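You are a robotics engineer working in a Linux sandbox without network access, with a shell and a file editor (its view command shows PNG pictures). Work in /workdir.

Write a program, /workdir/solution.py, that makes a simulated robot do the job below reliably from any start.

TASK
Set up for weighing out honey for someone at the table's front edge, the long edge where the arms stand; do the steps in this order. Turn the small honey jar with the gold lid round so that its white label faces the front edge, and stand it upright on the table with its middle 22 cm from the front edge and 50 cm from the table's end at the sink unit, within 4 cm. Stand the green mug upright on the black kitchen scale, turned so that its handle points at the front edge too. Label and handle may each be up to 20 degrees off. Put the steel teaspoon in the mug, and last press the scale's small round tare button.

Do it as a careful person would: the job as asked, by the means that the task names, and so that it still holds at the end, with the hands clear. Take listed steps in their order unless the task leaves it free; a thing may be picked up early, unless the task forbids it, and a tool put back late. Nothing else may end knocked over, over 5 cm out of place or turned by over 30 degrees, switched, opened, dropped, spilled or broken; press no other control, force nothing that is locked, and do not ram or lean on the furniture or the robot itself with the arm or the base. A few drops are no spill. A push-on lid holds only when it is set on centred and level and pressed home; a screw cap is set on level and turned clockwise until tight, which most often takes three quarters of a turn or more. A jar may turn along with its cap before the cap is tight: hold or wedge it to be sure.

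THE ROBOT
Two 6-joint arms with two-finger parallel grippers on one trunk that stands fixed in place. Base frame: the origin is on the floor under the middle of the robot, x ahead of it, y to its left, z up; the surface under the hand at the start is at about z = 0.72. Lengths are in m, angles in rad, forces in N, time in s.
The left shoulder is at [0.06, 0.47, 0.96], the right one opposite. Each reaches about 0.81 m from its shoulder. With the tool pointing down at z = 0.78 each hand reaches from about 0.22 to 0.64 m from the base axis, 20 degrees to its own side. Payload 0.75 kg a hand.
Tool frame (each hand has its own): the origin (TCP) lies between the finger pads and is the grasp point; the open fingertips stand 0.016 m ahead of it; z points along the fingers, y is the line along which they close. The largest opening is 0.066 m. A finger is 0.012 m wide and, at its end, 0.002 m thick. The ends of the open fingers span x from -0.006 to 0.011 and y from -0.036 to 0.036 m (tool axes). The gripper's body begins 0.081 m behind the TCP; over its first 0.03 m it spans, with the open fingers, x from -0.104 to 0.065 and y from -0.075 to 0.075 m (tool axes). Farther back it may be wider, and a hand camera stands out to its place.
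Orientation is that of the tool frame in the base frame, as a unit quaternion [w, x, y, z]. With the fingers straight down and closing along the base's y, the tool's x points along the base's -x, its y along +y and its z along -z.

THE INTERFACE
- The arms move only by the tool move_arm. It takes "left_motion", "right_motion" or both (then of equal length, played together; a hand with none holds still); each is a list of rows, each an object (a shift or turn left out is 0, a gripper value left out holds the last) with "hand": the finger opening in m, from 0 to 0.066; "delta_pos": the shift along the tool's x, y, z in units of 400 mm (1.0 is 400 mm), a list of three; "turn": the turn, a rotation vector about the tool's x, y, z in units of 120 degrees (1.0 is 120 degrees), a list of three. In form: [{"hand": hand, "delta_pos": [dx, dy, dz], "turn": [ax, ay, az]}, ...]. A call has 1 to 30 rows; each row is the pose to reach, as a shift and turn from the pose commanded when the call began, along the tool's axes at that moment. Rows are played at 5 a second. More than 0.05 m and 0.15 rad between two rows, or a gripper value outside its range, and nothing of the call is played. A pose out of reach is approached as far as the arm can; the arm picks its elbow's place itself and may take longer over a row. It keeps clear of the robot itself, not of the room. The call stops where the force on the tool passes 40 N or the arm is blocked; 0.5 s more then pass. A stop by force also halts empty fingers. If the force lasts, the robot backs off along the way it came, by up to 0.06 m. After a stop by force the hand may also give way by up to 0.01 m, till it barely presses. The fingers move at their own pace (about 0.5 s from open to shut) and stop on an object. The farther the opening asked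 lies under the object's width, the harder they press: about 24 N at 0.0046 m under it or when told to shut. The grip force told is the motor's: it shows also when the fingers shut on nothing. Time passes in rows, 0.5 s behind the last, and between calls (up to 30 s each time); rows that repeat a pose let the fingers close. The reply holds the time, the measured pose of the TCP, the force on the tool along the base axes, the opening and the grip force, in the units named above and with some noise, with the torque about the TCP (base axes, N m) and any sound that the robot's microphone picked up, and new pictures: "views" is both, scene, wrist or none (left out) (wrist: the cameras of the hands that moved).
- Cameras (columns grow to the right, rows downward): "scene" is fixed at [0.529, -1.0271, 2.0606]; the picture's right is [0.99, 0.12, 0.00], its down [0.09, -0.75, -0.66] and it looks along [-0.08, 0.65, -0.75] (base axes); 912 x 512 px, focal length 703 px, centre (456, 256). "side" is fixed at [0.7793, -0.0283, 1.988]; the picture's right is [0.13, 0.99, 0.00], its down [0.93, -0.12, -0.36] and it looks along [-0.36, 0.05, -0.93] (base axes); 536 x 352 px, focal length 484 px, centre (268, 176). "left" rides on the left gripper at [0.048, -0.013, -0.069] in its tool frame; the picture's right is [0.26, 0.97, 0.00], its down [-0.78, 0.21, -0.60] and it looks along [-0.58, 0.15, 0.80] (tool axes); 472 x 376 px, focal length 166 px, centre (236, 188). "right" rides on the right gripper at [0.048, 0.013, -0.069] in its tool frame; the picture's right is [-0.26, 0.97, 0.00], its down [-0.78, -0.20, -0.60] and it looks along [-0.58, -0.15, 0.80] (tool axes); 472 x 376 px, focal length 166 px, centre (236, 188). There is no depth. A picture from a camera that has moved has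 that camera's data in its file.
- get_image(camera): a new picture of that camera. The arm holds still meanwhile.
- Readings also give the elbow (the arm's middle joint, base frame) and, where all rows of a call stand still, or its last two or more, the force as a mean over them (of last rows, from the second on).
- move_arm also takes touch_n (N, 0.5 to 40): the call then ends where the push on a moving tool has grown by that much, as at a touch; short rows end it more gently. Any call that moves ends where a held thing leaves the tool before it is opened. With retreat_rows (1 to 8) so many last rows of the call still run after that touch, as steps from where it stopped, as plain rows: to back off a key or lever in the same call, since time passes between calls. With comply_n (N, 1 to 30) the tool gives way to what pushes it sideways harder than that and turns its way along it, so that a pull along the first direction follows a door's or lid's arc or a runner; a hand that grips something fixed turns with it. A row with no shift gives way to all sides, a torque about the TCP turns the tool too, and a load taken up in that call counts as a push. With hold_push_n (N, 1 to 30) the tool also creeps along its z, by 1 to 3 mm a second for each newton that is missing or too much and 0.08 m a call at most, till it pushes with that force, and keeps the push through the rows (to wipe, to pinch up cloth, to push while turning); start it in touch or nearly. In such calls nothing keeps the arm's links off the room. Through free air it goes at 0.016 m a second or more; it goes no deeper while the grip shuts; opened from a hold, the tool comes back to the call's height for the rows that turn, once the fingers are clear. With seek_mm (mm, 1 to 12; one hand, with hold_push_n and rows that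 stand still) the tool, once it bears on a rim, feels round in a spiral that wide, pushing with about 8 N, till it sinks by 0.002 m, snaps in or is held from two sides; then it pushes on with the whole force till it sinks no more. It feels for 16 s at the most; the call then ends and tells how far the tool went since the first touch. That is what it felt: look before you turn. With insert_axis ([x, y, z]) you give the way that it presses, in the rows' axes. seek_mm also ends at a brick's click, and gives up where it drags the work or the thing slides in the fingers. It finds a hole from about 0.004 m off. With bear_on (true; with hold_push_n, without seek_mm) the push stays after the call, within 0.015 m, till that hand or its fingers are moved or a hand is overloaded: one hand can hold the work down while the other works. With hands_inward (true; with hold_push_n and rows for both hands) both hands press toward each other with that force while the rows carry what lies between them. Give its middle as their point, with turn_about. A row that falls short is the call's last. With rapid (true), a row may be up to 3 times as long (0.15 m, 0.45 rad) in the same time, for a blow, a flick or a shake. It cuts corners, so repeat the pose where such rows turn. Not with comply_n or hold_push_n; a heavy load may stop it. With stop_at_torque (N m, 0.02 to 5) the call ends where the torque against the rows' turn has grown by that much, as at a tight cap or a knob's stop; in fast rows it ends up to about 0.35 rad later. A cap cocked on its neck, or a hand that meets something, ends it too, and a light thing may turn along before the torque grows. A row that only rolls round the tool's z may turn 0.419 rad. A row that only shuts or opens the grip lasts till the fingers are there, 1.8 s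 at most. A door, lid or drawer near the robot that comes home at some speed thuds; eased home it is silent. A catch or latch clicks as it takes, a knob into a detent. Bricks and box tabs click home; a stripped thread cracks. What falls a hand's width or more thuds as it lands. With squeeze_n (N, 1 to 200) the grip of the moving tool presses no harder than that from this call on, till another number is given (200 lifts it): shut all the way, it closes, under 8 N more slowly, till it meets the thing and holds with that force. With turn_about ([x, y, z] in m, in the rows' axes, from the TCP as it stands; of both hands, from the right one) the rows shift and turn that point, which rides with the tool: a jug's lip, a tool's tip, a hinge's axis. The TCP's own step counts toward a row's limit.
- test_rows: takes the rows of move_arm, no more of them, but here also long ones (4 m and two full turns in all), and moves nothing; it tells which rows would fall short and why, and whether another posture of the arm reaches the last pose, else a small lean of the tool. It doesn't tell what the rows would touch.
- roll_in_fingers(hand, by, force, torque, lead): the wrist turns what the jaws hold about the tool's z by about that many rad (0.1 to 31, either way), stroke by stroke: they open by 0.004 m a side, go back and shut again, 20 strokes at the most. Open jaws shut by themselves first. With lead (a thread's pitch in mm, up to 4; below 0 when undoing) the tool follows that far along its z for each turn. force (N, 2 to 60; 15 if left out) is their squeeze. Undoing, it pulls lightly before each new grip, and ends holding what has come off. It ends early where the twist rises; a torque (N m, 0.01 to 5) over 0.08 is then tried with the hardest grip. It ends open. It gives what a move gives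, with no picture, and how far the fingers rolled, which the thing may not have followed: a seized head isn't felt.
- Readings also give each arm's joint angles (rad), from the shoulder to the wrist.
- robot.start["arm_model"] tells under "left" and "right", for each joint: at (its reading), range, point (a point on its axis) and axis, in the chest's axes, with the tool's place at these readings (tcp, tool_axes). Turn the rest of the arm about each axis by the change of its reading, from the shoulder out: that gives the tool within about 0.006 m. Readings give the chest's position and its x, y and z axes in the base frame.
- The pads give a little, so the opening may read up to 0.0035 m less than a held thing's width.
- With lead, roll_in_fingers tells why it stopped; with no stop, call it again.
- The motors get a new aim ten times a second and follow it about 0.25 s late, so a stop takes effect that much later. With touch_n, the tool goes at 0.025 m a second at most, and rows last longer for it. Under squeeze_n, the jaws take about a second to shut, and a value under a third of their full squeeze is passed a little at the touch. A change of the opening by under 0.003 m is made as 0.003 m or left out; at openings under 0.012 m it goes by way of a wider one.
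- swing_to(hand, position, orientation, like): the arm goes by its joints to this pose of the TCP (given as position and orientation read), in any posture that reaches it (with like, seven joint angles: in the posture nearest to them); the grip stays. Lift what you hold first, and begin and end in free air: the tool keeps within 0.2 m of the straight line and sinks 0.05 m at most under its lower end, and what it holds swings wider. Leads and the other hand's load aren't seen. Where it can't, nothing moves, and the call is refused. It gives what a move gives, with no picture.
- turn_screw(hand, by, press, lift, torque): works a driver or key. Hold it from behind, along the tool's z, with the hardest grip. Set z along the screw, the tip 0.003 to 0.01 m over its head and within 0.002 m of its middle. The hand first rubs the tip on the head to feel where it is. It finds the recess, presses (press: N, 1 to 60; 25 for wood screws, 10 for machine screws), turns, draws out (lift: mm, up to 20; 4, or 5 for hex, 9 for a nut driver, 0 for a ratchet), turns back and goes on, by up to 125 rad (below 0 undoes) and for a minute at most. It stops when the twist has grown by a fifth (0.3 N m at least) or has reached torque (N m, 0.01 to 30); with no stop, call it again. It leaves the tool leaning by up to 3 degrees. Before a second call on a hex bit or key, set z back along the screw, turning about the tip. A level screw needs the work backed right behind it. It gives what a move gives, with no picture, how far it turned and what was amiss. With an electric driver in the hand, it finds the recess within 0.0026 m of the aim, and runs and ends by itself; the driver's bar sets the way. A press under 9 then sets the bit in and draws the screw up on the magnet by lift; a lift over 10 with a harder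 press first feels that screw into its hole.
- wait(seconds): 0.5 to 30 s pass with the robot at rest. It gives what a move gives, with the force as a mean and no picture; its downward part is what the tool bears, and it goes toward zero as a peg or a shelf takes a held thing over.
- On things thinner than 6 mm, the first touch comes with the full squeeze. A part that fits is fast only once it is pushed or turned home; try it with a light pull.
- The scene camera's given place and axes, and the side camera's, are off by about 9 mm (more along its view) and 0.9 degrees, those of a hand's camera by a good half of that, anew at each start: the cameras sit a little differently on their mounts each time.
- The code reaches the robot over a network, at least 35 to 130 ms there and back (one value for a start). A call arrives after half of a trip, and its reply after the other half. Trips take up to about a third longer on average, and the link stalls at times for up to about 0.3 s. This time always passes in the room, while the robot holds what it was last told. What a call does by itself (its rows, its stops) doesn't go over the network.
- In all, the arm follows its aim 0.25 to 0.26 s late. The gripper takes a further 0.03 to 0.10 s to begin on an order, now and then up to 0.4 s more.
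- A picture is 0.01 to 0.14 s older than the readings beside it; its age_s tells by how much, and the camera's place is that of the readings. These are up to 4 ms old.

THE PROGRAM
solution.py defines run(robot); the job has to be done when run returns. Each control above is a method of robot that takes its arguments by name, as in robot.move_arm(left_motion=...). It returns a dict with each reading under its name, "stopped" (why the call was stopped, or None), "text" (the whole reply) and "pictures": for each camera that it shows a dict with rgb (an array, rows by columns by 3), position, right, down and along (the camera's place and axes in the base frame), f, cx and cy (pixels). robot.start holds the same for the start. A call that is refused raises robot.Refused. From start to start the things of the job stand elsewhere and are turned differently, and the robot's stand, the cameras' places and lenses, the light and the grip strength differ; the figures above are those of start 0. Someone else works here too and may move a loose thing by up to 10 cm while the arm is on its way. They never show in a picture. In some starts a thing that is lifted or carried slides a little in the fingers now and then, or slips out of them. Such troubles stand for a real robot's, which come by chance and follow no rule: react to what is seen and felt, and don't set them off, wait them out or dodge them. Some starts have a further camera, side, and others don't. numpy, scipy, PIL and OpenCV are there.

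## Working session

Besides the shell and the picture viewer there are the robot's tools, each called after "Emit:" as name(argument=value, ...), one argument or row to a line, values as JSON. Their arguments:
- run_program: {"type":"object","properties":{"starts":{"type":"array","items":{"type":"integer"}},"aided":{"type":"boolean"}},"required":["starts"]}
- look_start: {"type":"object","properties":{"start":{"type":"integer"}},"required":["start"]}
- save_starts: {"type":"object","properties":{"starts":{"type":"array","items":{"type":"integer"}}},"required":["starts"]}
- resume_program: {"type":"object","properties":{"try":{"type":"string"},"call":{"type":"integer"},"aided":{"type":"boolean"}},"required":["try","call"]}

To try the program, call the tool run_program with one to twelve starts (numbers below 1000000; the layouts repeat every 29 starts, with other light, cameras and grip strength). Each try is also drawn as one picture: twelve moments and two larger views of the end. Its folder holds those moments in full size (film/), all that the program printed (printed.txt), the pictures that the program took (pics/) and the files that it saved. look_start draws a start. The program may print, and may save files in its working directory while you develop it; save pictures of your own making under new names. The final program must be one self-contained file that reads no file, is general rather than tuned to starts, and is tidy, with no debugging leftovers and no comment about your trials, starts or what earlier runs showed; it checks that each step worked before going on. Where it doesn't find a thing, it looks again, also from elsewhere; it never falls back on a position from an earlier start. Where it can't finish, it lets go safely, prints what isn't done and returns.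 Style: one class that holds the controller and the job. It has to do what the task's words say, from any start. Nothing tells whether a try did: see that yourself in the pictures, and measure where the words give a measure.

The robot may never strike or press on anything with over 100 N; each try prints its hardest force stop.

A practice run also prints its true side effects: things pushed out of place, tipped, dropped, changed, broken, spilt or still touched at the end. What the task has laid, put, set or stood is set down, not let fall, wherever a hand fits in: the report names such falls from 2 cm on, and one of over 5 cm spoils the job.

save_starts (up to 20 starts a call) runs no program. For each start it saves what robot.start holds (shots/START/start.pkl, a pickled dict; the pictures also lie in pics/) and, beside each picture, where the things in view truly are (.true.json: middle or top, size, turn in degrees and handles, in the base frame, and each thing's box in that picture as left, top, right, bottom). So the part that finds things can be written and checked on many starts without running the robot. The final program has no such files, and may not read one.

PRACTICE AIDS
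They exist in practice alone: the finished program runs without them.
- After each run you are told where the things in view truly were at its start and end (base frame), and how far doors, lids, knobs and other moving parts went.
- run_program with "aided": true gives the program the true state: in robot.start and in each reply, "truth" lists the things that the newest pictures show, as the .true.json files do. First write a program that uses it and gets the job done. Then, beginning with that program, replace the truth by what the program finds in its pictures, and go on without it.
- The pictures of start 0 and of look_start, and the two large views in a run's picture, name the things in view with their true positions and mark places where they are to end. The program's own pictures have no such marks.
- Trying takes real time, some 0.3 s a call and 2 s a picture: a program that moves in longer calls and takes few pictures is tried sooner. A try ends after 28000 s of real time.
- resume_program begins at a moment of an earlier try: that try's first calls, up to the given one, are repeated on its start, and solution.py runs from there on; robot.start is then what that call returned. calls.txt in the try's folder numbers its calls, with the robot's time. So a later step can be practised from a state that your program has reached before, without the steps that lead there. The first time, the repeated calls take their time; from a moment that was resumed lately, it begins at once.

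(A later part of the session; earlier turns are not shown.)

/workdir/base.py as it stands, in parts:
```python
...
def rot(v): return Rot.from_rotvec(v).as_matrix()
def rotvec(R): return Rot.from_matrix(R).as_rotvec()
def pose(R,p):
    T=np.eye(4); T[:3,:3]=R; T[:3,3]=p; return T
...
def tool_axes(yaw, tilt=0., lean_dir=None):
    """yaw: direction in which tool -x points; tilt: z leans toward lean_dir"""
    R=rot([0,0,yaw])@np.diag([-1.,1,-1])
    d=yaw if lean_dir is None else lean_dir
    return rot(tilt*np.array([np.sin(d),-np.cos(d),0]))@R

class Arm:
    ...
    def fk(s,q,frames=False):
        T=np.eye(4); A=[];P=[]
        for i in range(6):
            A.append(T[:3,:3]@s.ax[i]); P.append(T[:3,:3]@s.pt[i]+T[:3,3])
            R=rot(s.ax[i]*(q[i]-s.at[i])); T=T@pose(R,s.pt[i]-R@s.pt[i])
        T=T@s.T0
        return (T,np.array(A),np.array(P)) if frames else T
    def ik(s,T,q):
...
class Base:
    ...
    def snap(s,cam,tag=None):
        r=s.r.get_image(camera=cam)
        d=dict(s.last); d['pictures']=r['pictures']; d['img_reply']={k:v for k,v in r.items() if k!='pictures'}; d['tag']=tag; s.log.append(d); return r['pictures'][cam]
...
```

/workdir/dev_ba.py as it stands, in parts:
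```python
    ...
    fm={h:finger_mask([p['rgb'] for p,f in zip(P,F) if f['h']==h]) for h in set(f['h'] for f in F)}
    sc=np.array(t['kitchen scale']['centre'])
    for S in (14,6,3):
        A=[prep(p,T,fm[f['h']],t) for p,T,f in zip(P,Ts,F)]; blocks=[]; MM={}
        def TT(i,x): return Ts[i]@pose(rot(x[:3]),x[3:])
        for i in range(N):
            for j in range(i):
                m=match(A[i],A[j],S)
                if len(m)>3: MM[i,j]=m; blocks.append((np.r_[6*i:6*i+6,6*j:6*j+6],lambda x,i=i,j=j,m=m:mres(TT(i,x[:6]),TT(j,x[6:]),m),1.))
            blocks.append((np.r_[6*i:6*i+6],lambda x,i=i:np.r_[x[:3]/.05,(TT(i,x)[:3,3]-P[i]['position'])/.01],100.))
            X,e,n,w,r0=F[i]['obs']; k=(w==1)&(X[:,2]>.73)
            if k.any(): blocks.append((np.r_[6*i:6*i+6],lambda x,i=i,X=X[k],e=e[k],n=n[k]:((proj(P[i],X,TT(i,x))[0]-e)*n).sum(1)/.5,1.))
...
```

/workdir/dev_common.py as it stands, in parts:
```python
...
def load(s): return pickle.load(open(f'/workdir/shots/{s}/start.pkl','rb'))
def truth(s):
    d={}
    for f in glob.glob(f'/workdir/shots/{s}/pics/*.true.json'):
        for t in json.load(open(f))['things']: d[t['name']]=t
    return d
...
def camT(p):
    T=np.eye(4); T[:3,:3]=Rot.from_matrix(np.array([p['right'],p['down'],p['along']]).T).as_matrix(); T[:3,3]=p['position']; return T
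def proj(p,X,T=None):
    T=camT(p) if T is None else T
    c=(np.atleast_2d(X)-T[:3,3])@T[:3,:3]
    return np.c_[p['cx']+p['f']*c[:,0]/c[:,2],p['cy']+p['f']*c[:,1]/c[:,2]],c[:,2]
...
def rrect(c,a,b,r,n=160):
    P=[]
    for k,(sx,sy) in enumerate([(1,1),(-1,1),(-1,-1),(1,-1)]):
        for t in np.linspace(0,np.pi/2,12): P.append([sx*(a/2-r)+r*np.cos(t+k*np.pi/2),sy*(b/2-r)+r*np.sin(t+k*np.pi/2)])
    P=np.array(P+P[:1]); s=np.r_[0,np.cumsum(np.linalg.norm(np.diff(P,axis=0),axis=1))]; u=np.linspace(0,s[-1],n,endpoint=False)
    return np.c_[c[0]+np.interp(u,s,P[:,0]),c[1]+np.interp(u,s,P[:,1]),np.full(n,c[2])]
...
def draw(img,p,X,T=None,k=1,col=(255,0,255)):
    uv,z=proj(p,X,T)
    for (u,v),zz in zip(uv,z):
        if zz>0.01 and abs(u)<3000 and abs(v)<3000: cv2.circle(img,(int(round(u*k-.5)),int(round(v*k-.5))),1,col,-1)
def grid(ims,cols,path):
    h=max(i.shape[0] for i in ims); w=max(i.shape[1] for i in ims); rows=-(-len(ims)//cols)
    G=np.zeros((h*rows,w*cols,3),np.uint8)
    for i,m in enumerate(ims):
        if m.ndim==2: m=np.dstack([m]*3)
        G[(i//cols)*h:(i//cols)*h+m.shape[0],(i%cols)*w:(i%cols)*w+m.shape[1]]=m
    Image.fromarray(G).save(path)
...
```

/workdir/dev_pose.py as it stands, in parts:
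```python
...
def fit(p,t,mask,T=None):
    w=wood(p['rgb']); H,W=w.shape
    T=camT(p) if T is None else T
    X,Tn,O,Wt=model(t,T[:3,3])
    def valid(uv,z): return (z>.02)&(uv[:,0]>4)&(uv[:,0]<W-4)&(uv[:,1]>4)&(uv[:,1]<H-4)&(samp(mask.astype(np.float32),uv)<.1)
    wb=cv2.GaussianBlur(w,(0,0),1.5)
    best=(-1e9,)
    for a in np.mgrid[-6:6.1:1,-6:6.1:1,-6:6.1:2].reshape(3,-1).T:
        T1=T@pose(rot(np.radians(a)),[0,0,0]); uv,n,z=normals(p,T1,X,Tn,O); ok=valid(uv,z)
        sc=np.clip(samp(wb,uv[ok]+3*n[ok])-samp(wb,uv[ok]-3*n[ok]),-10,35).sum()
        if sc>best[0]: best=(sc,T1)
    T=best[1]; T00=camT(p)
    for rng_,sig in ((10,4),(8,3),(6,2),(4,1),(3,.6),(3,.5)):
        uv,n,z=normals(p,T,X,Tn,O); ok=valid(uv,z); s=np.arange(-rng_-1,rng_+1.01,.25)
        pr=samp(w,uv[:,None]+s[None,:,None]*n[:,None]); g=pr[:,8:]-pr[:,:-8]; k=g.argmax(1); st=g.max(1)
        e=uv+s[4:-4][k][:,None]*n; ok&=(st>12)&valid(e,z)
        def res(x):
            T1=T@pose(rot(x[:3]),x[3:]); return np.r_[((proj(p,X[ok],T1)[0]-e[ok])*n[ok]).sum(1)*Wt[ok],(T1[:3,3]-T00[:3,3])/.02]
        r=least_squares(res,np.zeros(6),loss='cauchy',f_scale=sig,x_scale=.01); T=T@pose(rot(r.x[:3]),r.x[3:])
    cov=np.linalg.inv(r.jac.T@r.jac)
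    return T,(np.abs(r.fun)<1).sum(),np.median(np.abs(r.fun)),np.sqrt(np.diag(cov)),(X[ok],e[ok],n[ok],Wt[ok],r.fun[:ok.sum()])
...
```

```bash
cd /workdir; sed -i 's/cov=np.linalg.inv(r.jac.T@r.jac)/cov=np.linalg.pinv(r.jac.T@r.jac)/' dev_pose.py
python3 - <<'E'
s=open('dev_ba.py').read()
s=s.replace("    sc=np.array(t['kitchen scale']['centre'])\n    for S in","""    sc=np.array(t['kitchen scale']['centre'])
    for h in fm:
        arm=Arm(D['start'],h); I=[i for i in range(N) if F[i]['h']==h]
        def mod(i,x):
            q=np.array(F[i]['d'][h+'_joint angles'])[arm.idx]; return arm.fk(q+x[:6])@np.linalg.inv(arm.fk(q))@camT(P[i])@pose(np.eye(3),x[6:])
        x=least_squares(lambda x:np.r_[np.ravel([np.r_[rotvec(Ts[i][:3,:3]@mod(i,x)[:3,:3].T)/.01,(Ts[i][:3,3]-mod(i,x)[:3,3])/.004] for i in I]),x[:6]/.05,x[6:]/.005],np.zeros(9),loss='cauchy',x_scale=.01).x
        for i in I:
            if np.linalg.norm(rotvec(Ts[i][:3,:3]@mod(i,x)[:3,:3].T))>.025: F[i]['obs']=[o[:0] for o in F[i]['obs']]
            Ts[i]=mod(i,x)
    for S in""")
s=s.replace("for S in (14,6,3)","for S in (10,3)")
open('dev_ba.py','w').write(s)
E
for r in runs/004_start2 runs/004_start5; do (python3 dev_pose.py $r >/dev/null; python3 dev_ba.py $r > $r/ba.txt) & done; wait; python3 dev_model2.py runs/004_start2 runs/004_start5
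```

```text
004_start2 left 18 plain off [ 0.19 -0.94  1.29  0.66 -2.14  3.63] mnt [-0.31  0.51  0.35] [ 2.31 -0.43 -7.32] x [0. 0. 0. 0. 0. 0.] mad [0.09 0.18 0.08 0.84 2.22 1.46]
004_start2 left 18 grav off [ 0.22 -1.75  2.81  0.62 -2.04  3.65] mnt [-0.34  0.45  0.26] [ 2.45 -0.35 -6.91] x [-0.    0.11 -0.45  0.44 -0.1  -0.17] mad [0.13 0.14 0.05 0.74 1.9  0.77]
004_start2 left 18 split off [-0.28  0.14  0.14  0.6  -2.11  3.07] mnt [-0.26  0.54  0.22] [ 2.06  0.62 -7.88] x [ 0.07 -0.35  0.55  1.02 -1.1  -0.  ] mad [0.02 0.04 0.05 0.69 2.26 0.74]
004_start2 left 18 base off [-0.16  0.46  0.12  0.65 -2.18  2.96] mnt [-0.23  0.59  0.17] [ 1.99 -1.   -5.55] x [-0.15 -0.24  0.16 -1.41  0.08  0.95] mad [0.05 0.04 0.05 0.41 1.19 0.58]
004_start2 left 18 shift off [-0.3   0.22  0.09  0.6  -2.15  2.98] mnt [-0.25  0.59  0.16] [ 1.98 -0.97 -5.61] x [ 0.    0.   -0.   -1.42  0.09  0.95] mad [0.02 0.02 0.06 0.43 1.22 0.52]
004_start2 left 18 gain off [ 0.33 -1.26  1.17  0.61 -1.82  3.65] mnt [-0.31  0.45  0.27] [ 2.41 -0.94 -5.61] x [ 0.72  0.86  0.32 -0.25  0.08  0.03] mad [0.12 0.16 0.19 0.5  0.87 0.69]
004_start2 right 18 plain off [ 1.31  0.3  -0.57 -3.79  0.56  2.38] mnt [ 0.17 -0.41 -0.25] [ 4.14  2.06 -4.23] x [0. 0. 0. 0. 0. 0.] mad [0.05 0.05 0.08 0.91 0.48 0.32]
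004_start2 right 18 grav off [ 1.32  0.23 -0.22 -3.83  0.6   2.41] mnt [ 0.17 -0.37 -0.24] [ 4.13  2.1  -4.24] x [-0.    0.01 -0.1   0.2  -0.27  2.92] mad [0.03 0.04 0.04 0.81 0.42 0.33]
004_start2 right 18 split off [ 1.1   0.08  0.08 -3.83  0.16  2.22] mnt [ 0.18 -0.36 -0.23] [ 3.9   1.54 -3.75] x [ 1.29  0.15 -0.48 -3.72  0.39 -0.  ] mad [0.04 0.04 0.02 0.56 0.51 0.35]
004_start2 right 18 base off [ 0.6   0.2  -0.17 -3.75  0.14  2.31] mnt [ 0.18 -0.36 -0.23] [ 3.91  1.06 -3.3 ] x [-0.16  0.03  0.6  -0.08  0.19  0.73] mad [0.03 0.03 0.03 0.67 0.56 0.26]
004_start2 right 18 shift off [ 1.18  0.35 -0.15 -3.83  0.11  2.3 ] mnt [ 0.18 -0.37 -0.24] [ 3.93  1.05 -3.29] x [ 0.   -0.   -0.   -0.14  0.24  0.76] mad [0.04 0.05 0.02 0.7  0.53 0.3 ]
004_start2 right 18 gain off [ 1.33  0.26 -0.74 -3.8   0.76  2.34] mnt [ 0.17 -0.4  -0.24] [ 4.09  1.56 -3.69] x [ 0.3   0.48  0.5  -0.07  0.27 -0.05] mad [0.05 0.04 0.09 0.36 0.56 0.33]
004_start5 left 18 plain off [-0.06  0.   -0.17 -0.55  1.05  3.45] mnt [0.29 0.5  0.23] [  1.98  -4.94 -12.75] x [0. 0. 0. 0. 0. 0.] mad [0.06 0.02 0.05 0.91 0.83 0.52]
004_start5 left 18 grav off [-0.06 -0.31  0.81 -0.56  1.08  3.45] mnt [0.32 0.49 0.22] [  2.01  -5.19 -12.6 ] x [-0.    0.04 -0.3  -0.15  0.25  3.19] mad [0.06 0.03 0.05 0.81 0.67 0.31]
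004_start5 left 18 split off [ 0.07  0.02  0.02 -0.53  0.88  3.53] mnt [0.26 0.53 0.2 ] [  1.87  -5.62 -12.43] x [-0.04 -0.01 -0.28 -0.66  1.08 -0.  ] mad [0.06 0.01 0.02 0.68 0.44 0.58]
004_start5 left 18 base off [ 0.02  0.54 -0.13 -0.43  0.78  3.5 ] mnt [0.3  0.54 0.2 ] [  1.82  -5.56 -12.04] x [-0.15 -0.29 -0.02  0.09  0.3   0.62] mad [0.03 0.04 0.04 0.29 0.5  0.27]
004_start5 left 18 shift off [ 0.06  0.3  -0.2  -0.53  0.8   3.5 ] mnt [0.27 0.55 0.19] [  1.74  -5.55 -12.05] x [ 0.    0.   -0.    0.03  0.31  0.65] mad [0.06 0.02 0.02 0.33 0.53 0.38]
004_start5 left 18 gain off [-0.02 -0.08 -0.22 -0.57  1.11  3.4 ] mnt [0.34 0.51 0.19] [  1.98  -5.18 -12.38] x [ 0.4   0.31  0.13  0.12  0.04 -0.01] mad [0.05 0.04 0.1  0.54 0.67 0.37]
004_start5 right 18 plain off [-0.09 -0.55  0.37  0.94 -0.64 -4.05] mnt [ 0.36  0.18 -0.16] [1.22 5.34 0.96] x [0. 0. 0. 0. 0. 0.] mad [0.03 0.03 0.03 0.9  1.1  0.93]
004_start5 right 18 grav off [-0.09 -1.02  1.64  0.92 -0.56 -4.04] mnt [ 0.34  0.19 -0.15] [1.22 5.18 1.17] x [-0.    0.07 -0.39  0.22  0.28  0.65] mad [0.05 0.05 0.02 0.87 1.2  0.37]
004_start5 right 18 split off [-0.16 -0.07 -0.07  0.92 -0.68 -4.13] mnt [ 0.37  0.18 -0.14] [1.18 5.7  0.73] x [-0.21 -0.36  0.16  1.25 -0.32 -0.  ] mad [0.03 0.02 0.02 0.97 1.05 0.77]
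004_start5 right 18 base off [-0.1   0.21 -0.17  0.81 -0.79 -4.2 ] mnt [ 0.38  0.14 -0.1 ] [1.36 5.57 1.59] x [ 0.12  0.02 -0.1  -0.66 -0.27  0.61] mad [0.02 0.01 0.03 0.78 0.33 0.3 ]
004_start5 right 18 shift off [-0.18  0.17 -0.21  0.9  -0.77 -4.2 ] mnt [ 0.38  0.16 -0.09] [1.32 5.57 1.58] x [ 0.    0.    0.   -0.63 -0.33  0.61] mad [0.03 0.02 0.03 0.72 0.4  0.34]
004_start5 right 18 gain off [-0.03 -0.82  0.27  0.93 -0.43 -4.08] mnt [ 0.35  0.15 -0.12] [1.46 4.8  2.22] x [ 0.59  0.5   0.17 -0.12 -0.06  0.02] mad [0.06 0.04 0.12 0.28 0.53 0.32]
```

```bash
cd /workdir
cat > exp2.py <<'E'
def run(robot):
    b=Base(robot); rec=[]
    C={h:b.arm[h].T0.copy() for h in b.arm}
    def send(h,qs,hand=None,tag='',**kw):
        a=b.arm[h]
        while len(qs):
            rows=[]
            for q in qs[:18]:
                T=a.fk(q); D=np.linalg.inv(C[h])@T
                rows.append({'delta_pos':(D[:3,3]/.4).tolist(),'turn':(rotvec(D[:3,:3])/np.radians(120)).tolist()})
                if hand is not None: rows[-1]['hand']=hand
            b.last=robot.move_arm(**{h+'_motion':rows},**kw); C[h]=T; qs=qs[18:]
            rec.append(dict(h=h,tag=tag,qc=q,q=b.q(h),T=b.T(h),F=b.last[h+'_force'],M=b.last[h+'_ft_torque'],t=b.last['time'],w=b.last[h+'_grip_width']))
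    def go(h,T,**kw):
        a=b.arm[h]; q0=a.ik(C[h],b.q(h)); q1=a.ik(T,q0); n=int(np.abs(q1-q0).sum()/.07)+1
        send(h,[q0+(q1-q0)*k/n for k in range(1,n+1)],**kw); return q1
    try:
        go('right',pose(tool_axes(0),[.26,-.47,1.08]))
        for T in (pose(tool_axes(-.9),[.36,.12,.88]),pose(tool_axes(-.7,.5),[.53,.06,.92])):
            q=go('left',T,tag='go')
            sg=np.array([1,1,-1,1,1,1.])
            for k in [*range(1,9),*range(7,-9,-1),*range(-7,1)]:
                send('left',[q+sg*k*.004],tag='step')
            for k in range(3):
                b.last=robot.wait(seconds=3); rec.append(dict(rec[-1],tag='wait',q=b.q('left'),T=b.T('left'),t=b.last['time'],F=b.last['left_force'],M=b.last['left_ft_torque']))
        for h,o in(('left','right'),('right','left')):
            go(o,pose(tool_axes(0),[.26,.47*(1 if o=='left' else -1),1.08]))
            q=go(h,pose(tool_axes(0,.3,0),[.62,.35*(1 if h=='left' else -1),1.02]) if 0 else pose(tool_axes(1.4 if h=='left' else 1.57),[.33,.3 if h=='left' else 0.03,.86]))
            for w in(.066,.045,.025,.01,0):
                send(h,[q]*4,hand=w,tag='grip'); b.snap(h,h)
    finally:
        pickle.dump({'start':robot.start,'log':b.log,'rec':rec},open('log.pkl','wb'))
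E
cat base.py exp2.py > solution.py
```

```text
(no output)
```

Emit:
run_program(
  starts=[0],
  aided=true,
)

```text
start 0: the program ran to its end; ended at 152 s after 108 calls; force stops 0; side effects: none; picture: runs/005_start0/film.png
truly, at the start (base frame, m): honey jar middle [0.585, 0.06, 0.768], turned -52.0 degrees; pale worktable top top [0.578, 0.36, 0.72], turned -90.0 degrees; mug middle [0.489, -0.249, 0.767], turned -18.0 degrees; kitchen scale pan top [0.418, -0.05, 0.738], turned -90.0 degrees; teaspoon middle [0.367, 0.281, 0.727], turned 44.0 degrees; kitchen scale tare button middle [0.314, -0.105, 0.739], slid to -0.0 (shut 0.0, open 0.002); kitchen scale middle [0.4, -0.05, 0.729], turned -90.0 degrees; lid middle [0.585, 0.06, 0.812], turned -52.0 degrees; tear strip middle [0.671, -0.151, 0.725], turned -90.0 degrees; kettle switch middle [0.522, 0.498, 0.937], turned to 0.0 degrees (shut 0.0, open 14.0)
truly, at the end (base frame, m): honey jar middle [0.585, 0.06, 0.768], turned -52.0 degrees; pale worktable top top [0.578, 0.36, 0.72], turned -90.0 degrees; mug middle [0.489, -0.249, 0.767], turned -18.0 degrees; kitchen scale pan top [0.418, -0.05, 0.738], turned -90.0 degrees; teaspoon middle [0.367, 0.281, 0.727], turned 44.0 degrees; kitchen scale tare button middle [0.314, -0.105, 0.739], slid to -0.0 (shut 0.0, open 0.002); kitchen scale middle [0.4, -0.05, 0.729], turned -90.0 degrees; lid middle [0.585, 0.06, 0.812], turned -52.0 degrees; kettle switch middle [0.522, 0.498, 0.937], turned to 0.0 degrees (shut 0.0, open 14.0); kettle lid middle [0.609, 0.559, 0.926], turned to -0.0 degrees (shut 0.0, open 78.0); tear strip middle [0.671, -0.151, 0.725], turned -90.0 degrees; kettle base middle [0.68, 0.22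, 0.732], turned -90.0 degrees; electric kettle middle [0.58, 0.539, 0.829], turned -145.0 degrees; drink sachet middle [0.712, -0.15, 0.725], turned -90.0 degrees
truly, parts that move: kitchen scale tare button slides from 0 (shut) to 2 (open) mm: -0 at the start, -0 to -0 on the way, -0 at the end; kettle switch turns from 0 (shut) to 14 (open) degrees: 0 at the start, 0 to 0 on the way, 0 at the end; top left sink unit drawer slides from 0 (shut) to 475 (open) mm: 0 at the start, 0 to 0 on the way, 0 at the end; kettle lid turns from 0 (shut) to 78 (open) degrees: -0 at the start, -0 to -0 on the way, -0 at the end
```

```bash
cd /workdir; python3 -c "
from dev_pose import *
np.set_printoptions(linewidth=200,suppress=True,precision=2)
D=pickle.load(open('runs/005_start0/log.pkl','rb')); R=[r for r in D['rec'] if r['h']=='left']; a=Arm(D['start'],'left')
q0=None
for i,r in enumerate(R[:75]):
    if r['tag']=='go': q0=r['qc']
    T,A,P=a.fk(r['q'],True); tau=np.cross(A,T[:3,3]-P)@r['F']+A@r['M']
    if i<40 or i%2: print(r['tag'][:2],int(round((r['qc']-q0)[0]*1000)),np.round((r['q']-q0)*1000).astype(int),'lag',np.round((r['qc']-r['q'])*1000).astype(int),'tau',tau)
ims=[cv2.resize(d['pictures'][d['tag']]['rgb'],None,fx=1,fy=1) for d in D['log']]
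grid([ims[i] for i in (0,1,2,4,5,6,7,9)],4,'v/a.png'); print([d[d['tag']+'_grip_width'] for d in D['log']],[d[d['tag']+'_finger_force'] for d in D['log']])
"
```

```text
go 0 [  2 -14  -4   2  -2   4] lag [-2 14  4 -2  2 -4] tau [ 0.26 -1.66 -0.73  0.14  0.13  0.01]
go 0 [  2 -13  -9   3   6   4] lag [-2 13  9 -3 -6 -4] tau [ 0.25 -2.53 -2.38  0.06 -0.34  0.01]
st 4 [  2 -10  -9   5   4   2] lag [ 2 14  5 -1  0  2] tau [-0.19 -2.4  -1.8  -0.2   0.03 -0.08]
st 8 [ 5 -3 -9  5  6  8] lag [ 3 11  1  3  2  0] tau [-0.3   0.14  3.02 -0.23  1.82 -0.04]
st 12 [ 9 -1 -9 12  8  9] lag [ 3 13 -3  0  4  3] tau [ 0.05  0.02  3.12 -0.15  1.99 -0.07]
st 16 [14  2 -9 14 10 11] lag [ 2 14 -7  2  6  5] tau [-0.24  1.78  5.28 -0.21  2.76 -0.04]
st 20 [ 18   7 -12  17  15  20] lag [ 2 13 -8  3  5  0] tau [ 0.04  1.75  5.72 -0.15  3.13 -0.07]
st 24 [ 23  13 -18  21  22  25] lag [ 1 11 -6  3  2 -1] tau [-0.23  2.08  5.97 -0.3   3.15 -0.09]
st 28 [ 26  14 -19  24  22  29] lag [ 2 14 -9  4  6 -1] tau [-0.21  1.6   5.97 -0.28  3.35 -0.05]
st 32 [ 30  20 -25  31  29  30] lag [ 2 12 -7  1  3  2] tau [-0.09  1.41  5.61 -0.26  3.21 -0.06]
st 28 [ 30  20 -25  31  32  30] lag [-2  8 -3 -3 -4 -2] tau [0.23 1.77 4.83 0.04 2.64 0.02]
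st 24 [ 28  20 -25  26  31  30] lag [-4  4  1 -2 -7 -6] tau [ 0.49 -0.96 -0.5   0.34  0.38  0.05]
st 20 [ 23  20 -25  23  29  22] lag [-3  0  5 -3 -9 -2] tau [ 0.44 -1.11 -1.06  0.31  0.03  0.08]
st 16 [ 18  20 -23  23  20  15] lag [-2 -4  7 -7 -4  1] tau [ 0.33 -1.7  -3.4   0.29 -1.49  0.05]
st 12 [ 16  20 -23  16  20  15] lag [-4 -8 11 -4 -8 -3] tau [ 0.37 -1.15 -3.96  0.34 -2.16  0.1 ]
st 8 [  9  20 -19  14  15   6] lag [ -1 -12  11  -6  -7   2] tau [ 0.49 -1.81 -4.62  0.29 -2.28  0.05]
st 4 [ 7 20 -9  9  6  6] lag [ -3 -16   5  -5  -2  -2] tau [ 0.37 -0.58 -4.54  0.28 -2.83  0.04]
st 0 [ 2 20 -9  3  6  6] lag [ -2 -20   9  -3  -6  -6] tau [-0.17 -0.46 -4.5   0.14 -2.93  0.11]
st -4 [-2 20 -4  3  1 -6] lag [ -2 -24   8  -7  -5   2] tau [-0.26 -0.46 -5.46  0.03 -3.47  0.1 ]
st -8 [ -5  16   2  -3  -4 -10] lag [ -3 -24   6  -5  -4   2] tau [ 0.13 -0.66 -6.01  0.12 -3.76 -0.  ]
st -12 [-12  14   2  -5  -4 -13] lag [  0 -26  10  -7  -8   1] tau [ 0.49 -0.03 -5.42  0.3  -3.76  0.07]
st -16 [-14  11   9 -12 -10 -13] lag [ -2 -27   7  -4  -6  -3] tau [ 0.36  0.05 -4.71  0.27 -3.21  0.08]
st -20 [-17   4  16 -14 -20 -15] lag [ -3 -24   4  -6   0  -5] tau [-0.33 -0.7  -5.82 -0.06 -3.59  0.08]
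st -24 [-22   2  17 -14 -22 -22] lag [ -2 -26   7 -10  -2  -2] tau [ 0.64  0.57 -3.72  0.33 -2.87  0.07]
st -28 [-26  -3  19 -21 -24 -29] lag [ -2 -25   9  -7  -4   1] tau [ 0.3  -0.45 -5.52  0.2  -3.5   0.09]
st -32 [-29  -6  26 -26 -30 -31] lag [ -3 -26   6  -6  -2  -1] tau [ 0.38 -0.76 -5.95  0.2  -3.66  0.04]
st -28 [-29  -8  28 -28 -30 -29] lag [  1 -20   0   0   2   1] tau [-0.58  0.17 -4.61 -0.23 -3.13  0.01]
st -24 [-28  -8  28 -23 -30 -29] lag [  4 -16  -4  -1   6   5] tau [-0.08  1.81 -0.02 -0.16 -1.05 -0.04]
st -20 [-22  -8  28 -23 -24 -26] lag [  2 -12  -8   3   4   6] tau [-0.07  3.21  3.63 -0.08  0.94 -0.04]
st -16 [-19  -8  26 -17 -22 -15] lag [  3  -8 -10   1   6  -1] tau [-0.32  2.53  3.55 -0.2   1.21 -0.04]
st -12 [-14  -8  17 -12 -11 -13] lag [ 2 -4 -5  0 -1  1] tau [-0.21  2.42  4.66 -0.12  2.01 -0.01]
st -8 [-12  -8  14  -7 -10 -12] lag [ 4  0 -6 -1  2  4] tau [-0.45  2.58  5.2  -0.26  2.36 -0.03]
st -4 [ -7  -8  14  -5 -10 -10] lag [  3   4 -10   1   6   6] tau [-0.01  2.77  5.68 -0.14  2.8  -0.08]
st 0 [-2 -8  9 -5 -4  4] lag [ 2  8 -9  5  4 -4] tau [-0.13  1.75  4.93 -0.16  2.52 -0.06]
wa 0 [-2 -8  7 -5 -4  4] lag [ 2  8 -7  5  4 -4] tau [-0.26  1.16  3.62 -0.16  1.91 -0.02]
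wa 0 [ 0 -8  5 -5 -3  4] lag [ 0  8 -5  5  3 -4] tau [-0.11  0.49  2.29 -0.11  1.28 -0.05]
wa 0 [ 0 -6  3 -3 -3  4] lag [ 0  6 -3  3  3 -4] tau [-0.32  0.05  1.56 -0.17  0.95 -0.06]
go 0 [  3 -10  10   4   5  -2] lag [ -3  10 -10  -4  -5   2] tau [ 0.24  1.6   6.    0.    4.46 -0.04]
st 4 [ 3 -5  0  6  8  2] lag [ 1  9 -4 -2 -4  2] tau [ 0.02  2.51  6.76 -0.06  4.34 -0.04]
st 8 [ 4 -2 -2  8 10  4] lag [ 4 10 -6  0 -2  4] tau [ 0.55  2.3   6.38  0.05  4.15 -0.06]
st 16 [ 13   5 -11  15  17  14] lag [ 3 11 -5  1 -1  2] tau [-0.49  0.91  3.99 -0.21  2.87 -0.07]
st 24 [ 20  16 -23  27  29  21] lag [ 4  8 -1 -3 -5  3] tau [-0.43  2.66  6.87 -0.21  4.44 -0.05]
st 32 [ 29  25 -32  36  38  30] lag [ 3  7  0 -4 -6  2] tau [-0.4   2.24  6.61 -0.28  4.4  -0.1 ]
st 24 [ 27  26 -32  29  31  30] lag [-3 -2  8 -5 -7 -6] tau [ 0.19 -3.22 -4.23  0.21 -2.07  0.11]
st 16 [ 18  26 -23  23  21  19] lag [ -2 -10   7  -7  -5  -3] tau [ 0.02 -0.98 -2.26  0.16 -1.4   0.12]
st 8 [ 11  26 -20  11  19  11] lag [ -3 -18  12  -3 -11  -3] tau [ 0.56 -1.8  -4.74  0.03 -2.99 -0.07]
st 0 [  3  25 -14   6  12   2] lag [ -3 -25  14  -6 -12  -2] tau [ 0.29 -1.07 -4.68  0.01 -3.34 -0.03]
st -8 [-4 25  1 -3 -2 -5] lag [ -4 -33   7  -5  -6  -3] tau [-0.42 -0.07 -4.49  0.03 -3.42  0.12]
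st -16 [-15  18   7  -6  -7 -19] lag [ -1 -34   9 -10  -9   3] tau [ 0.97 -0.67 -6.33  0.14 -4.57 -0.03]
st -24 [-24  12  10 -11 -13 -26] lag [  0 -36  14 -13 -11   2] tau [ 0.56  0.52 -3.87  0.22 -3.23  0.08]
st -32 [-31   4  22 -25 -23 -33] lag [ -1 -36  10  -7  -9   1] tau [ 0.2  -0.87 -6.18 -0.11 -4.35 -0.03]
st -24 [-27   0  26 -22 -25 -26] lag [  3 -24  -2  -2   1   2] tau [-0.36  0.22 -3.73 -0.04 -2.75  0.06]
st -16 [-20  -2  22 -13 -16 -21] lag [  4 -14  -6  -3   0   5] tau [ 0.17  2.93  3.04 -0.03  1.4  -0.08]
st -8 [-10  -2  12  -6  -6 -12] lag [ 2 -6 -4 -2 -2  4] tau [-0.46  2.64  4.17 -0.01  2.34  0.03]
st 0 [-3 -2 10 -1 -4 -3] lag [  3   2 -10   1   4   3] tau [-0.72  1.43  2.93 -0.26  1.74 -0.09]
wa 0 [-1 -2  8 -1 -4 -2] lag [ 1  2 -8  1  4  2] tau [-0.67  0.32  1.01 -0.2   0.72 -0.03]
 -53 [ -52 -162  347   11    3  637] lag [  0 -30   9  -6  -1   8] tau [ 0.37  0.17 -5.44  0.01 -4.06 -0.05]
[0.0659, 0.045, 0.0248, 0.0101, 0.0, 0.0659, 0.045, 0.0248, 0.0101, 0.0] [0.0, 0.1, 0.1, 0.1, 18.4, 0.0, 0.0, 0.1, 0.0, 19.0]
```

View /workdir/v/a.png

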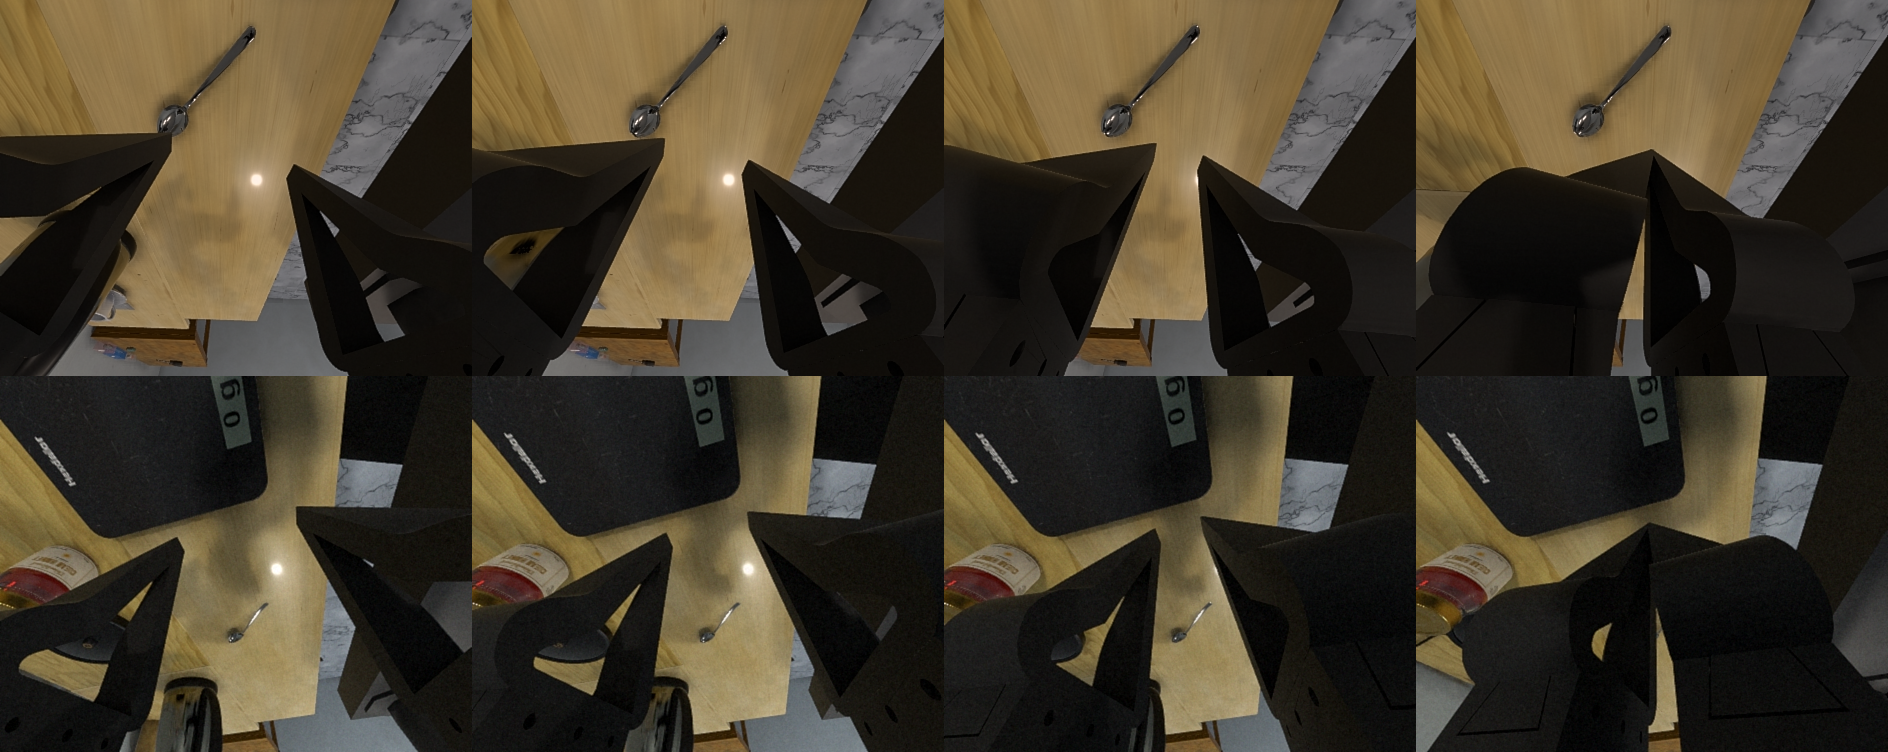

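```bash
cd /workdir
python3 -c "
from dev_pose import *
np.set_printoptions(linewidth=200,suppress=True,precision=3)
def tri(obs):
    A=0;b=0
    for s,u,v in obs:
        p=load(s)['pictures']['scene']; T=camT(p); d=T[:3,:3]@[(u-p['cx'])/p['f'],(v-p['cy'])/p['f'],1]; d/=np.linalg.norm(d); M=np.eye(3)-np.outer(d,d); A=A+M; b=b+M@T[:3,3]
    return np.linalg.solve(A,b)
print('sink corner',tri([(0,393,404),(1,205,146),(4,220,371)]))
print('platform L',tri([(0,405,106),(4,571,39),(1,895,407),(11,296,103)]))
print('platform R',tri([(4,53,413),(3,322,58),(6,338,37)]))
print('shelf corner',tri([(0,690,401),(0,690,401),(4,470,480)]))
for s in range(29):
    t=truth(s); tb=np.array(t['pale worktable top']['top'])-[.578,.36,.72]
    print(s,[ (n[:9],(np.array(t[n]['centre'])-tb).round(3).tolist(),t[n].get('yaw'),t[n].get('size')) for n in ('electric kettle','kettle base') if n in t]) if s in(0,4,9,11,27) else 0
print(set(tuple((np.array(truth(s)['kettle switch']['centre'])-truth(s)['pale worktable top']['top']).round(2)) for s in range(29) if 'kettle switch' in truth(s)))
ims=[]
for s,h in((4,'right'),(6,'left'),(2,'right'),(3,'left')):
    st=load(s); p=st['pictures']['scene']; o=st[h+'_orientation']; Tt=pose(Rot.from_quat([*o[1:],o[0]]).as_matrix(),st[h+'_position'])
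    uv=proj(p,Tt[:3,3]+[0,0,.08])[0][0].astype(int); im=(255*(p['rgb']/255.)**.5).astype(np.uint8); im=cv2.resize(im,None,fx=3,fy=3,interpolation=cv2.INTER_CUBIC)
    for z,box in((-.081,(-.104,.065,-.075,.075)),(.016,(-.006,.011,-.036,.036))):
        X=rrect([(box[0]+box[1])/2,0,z],box[1]-box[0],box[3]-box[2],.001,80); draw(im,p,X@Tt[:3,:3].T+Tt[:3,3],k=3)
    ims.append(cv2.getRectSubPix(im,(800,640),(float(uv[0]*3),float(uv[1]*3))))
grid(ims,2,'v/a.png')
"
```

```text
sink corner [ 0.349 -0.396  0.898]
platform L [0.177 0.607 0.826]
platform R [ 0.178 -0.592  0.844]
shelf corner [ 0.783 -0.396  1.104]
0 []
4 [('electric ', [0.58, 0.539, 0.829], -145.0, [0.235, 0.166, 0.217])]
9 [('electric ', [0.58, 0.539, 0.829], -145.0, [0.235, 0.166, 0.217])]
11 [('electric ', [0.58, 0.539, 0.829], -145.0, [0.235, 0.166, 0.217])]
27 [('electric ', [0.58, 0.539, 0.829], -145.0, [0.235, 0.166, 0.217])]
{(np.float64(-0.06), np.float64(0.14), np.float64(0.22))}
```

View /workdir/v/a.png

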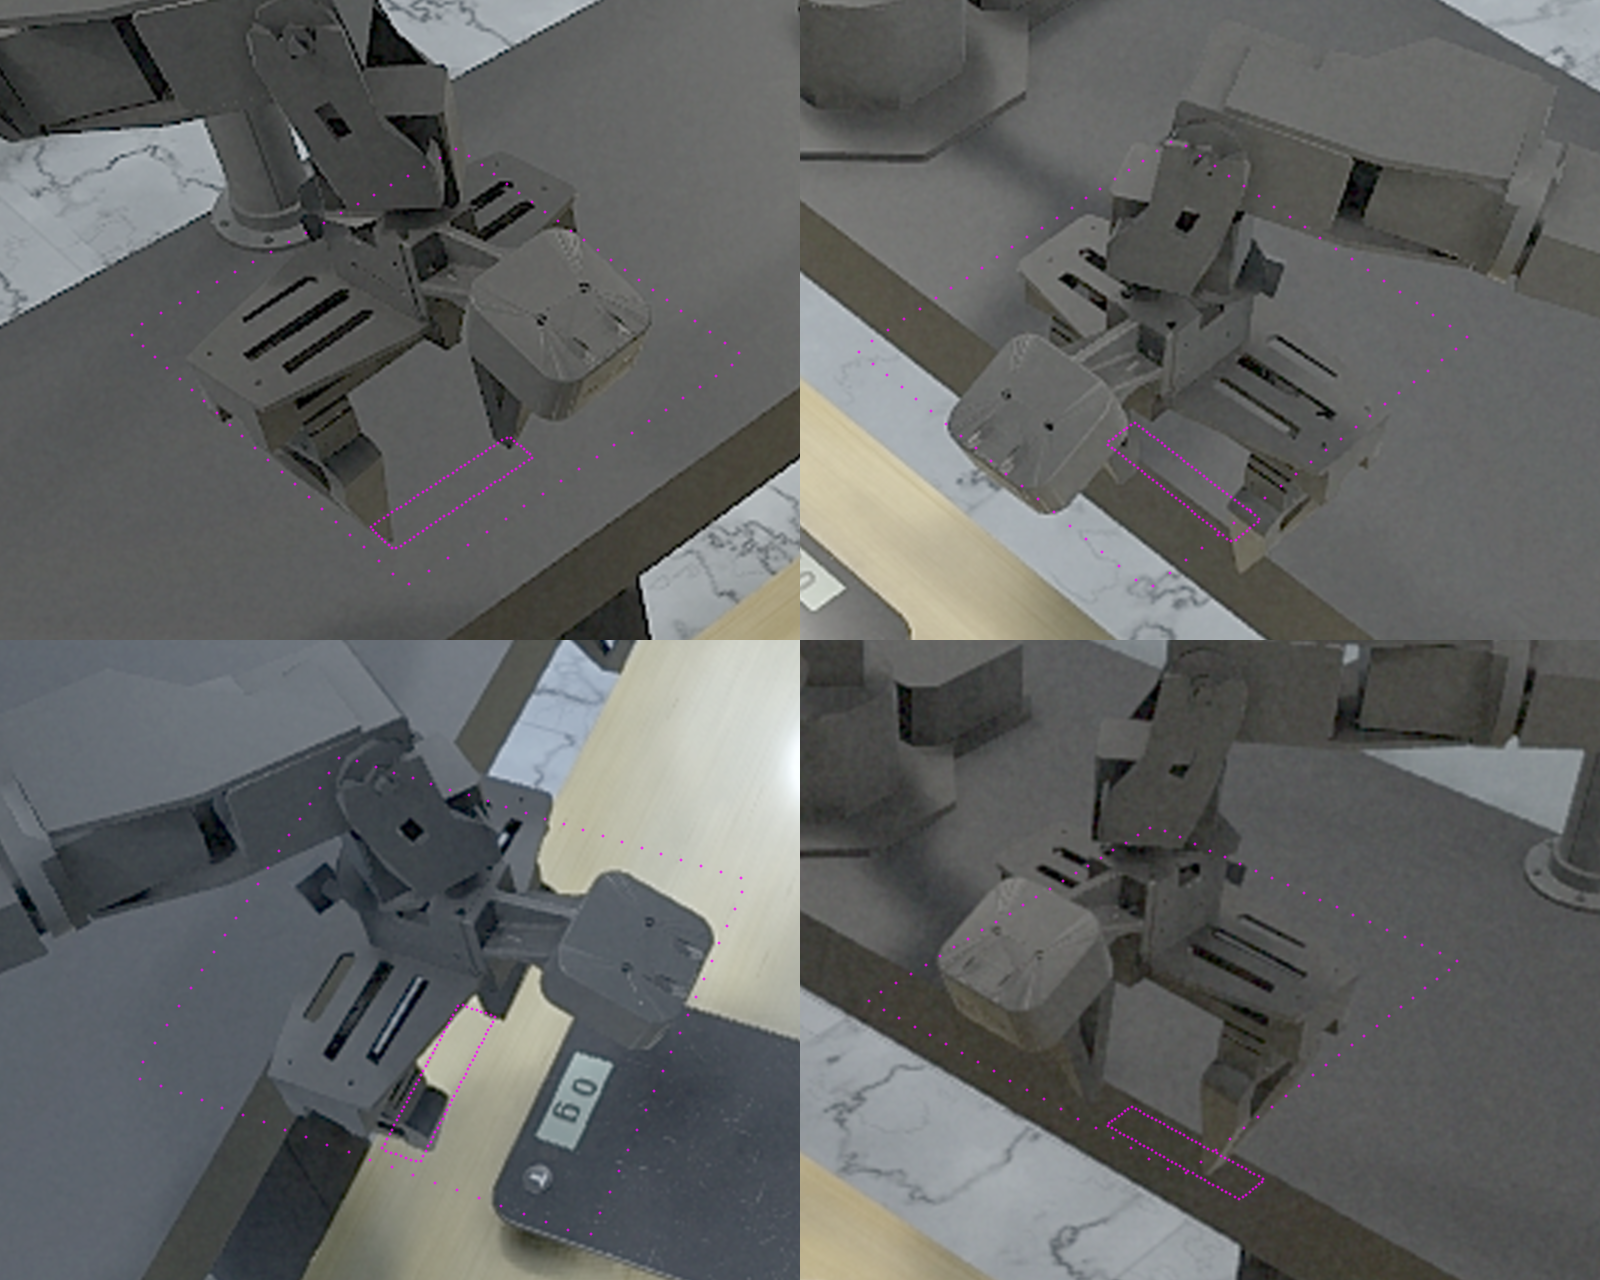

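```bash
cd /workdir
cat > dev_finger.py <<'E'
from dev_pose import *
np.set_printoptions(linewidth=200,suppress=True,precision=2)
MN={('003_start0','left'):([.21,-.01,-.05],[1.54,2.6,5.33]),('003_start0','right'):([-.16,.2,.06],[-.46,4.21,2.59]),
('004_start2','left'):([-.25,.59,.16],[1.98,-.97,-5.61]),('004_start2','right'):([.18,-.37,-.24],[3.93,1.05,-3.29]),
('004_start5','left'):([.27,.55,.19],[1.74,-5.55,-12.05]),('004_start5','right'):([.38,.16,-.09],[1.32,5.57,1.58])}
def mount(run,h):
    L=[d for d in pickle.load(open(f'runs/{run}/log.pkl','rb'))['log'] if d['tag']==h]; Ms=[]
    for d in L:
        o=d[h+'_orientation']; Ms.append(np.linalg.inv(pose(Rot.from_quat([*o[1:],o[0]]).as_matrix(),d[h+'_position']))@camT(d['pictures'][h]))
    M=pose(Rot.from_matrix([m[:3,:3] for m in Ms]).mean().as_matrix(),np.mean([m[:3,3] for m in Ms],0))
    r,t=MN[run,h]; return M,M@pose(rot(np.radians(r)),np.array(t)/1000),L
if __name__=='__main__':
  ims=[]
  for run,h in MN:
    M0,M,L=mount(run,h); p=L[0]['pictures'][h]
    if run=='003_start0': print(h,M0[:3,3]*1000,np.round(Rot.from_matrix(M0[:3,:3]).as_rotvec(),4).tolist())
    im=np.percentile([d['pictures'][h]['rgb'] for d in L],70,axis=0); im=(255*(im/255.)**.6).astype(np.uint8); im=cv2.resize(im,None,fx=4,fy=4,interpolation=cv2.INTER_CUBIC)
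    for sg in(-1,1):
        X=np.vstack([np.linspace([-.006,sg*.033,.016],[.006,sg*.033,.016],8),np.linspace([-.006,sg*.033,.016],[-.006,sg*.033,-.024],21),np.linspace([.006,sg*.033,.016],[.006,sg*.033,-.004],11)])
        draw(im,p,X,M,k=4)
    ims.append(im[440:900,480:1420])
  grid(ims,2,'v/a.png')
E
python3 dev_finger.py
```

```text
left [ 47.71 -13.92 -69.09] [-0.5433, -0.4177, 1.2648]
right [ 48.77  12.86 -69.62] [-0.4481, -0.5827, 1.76]
```

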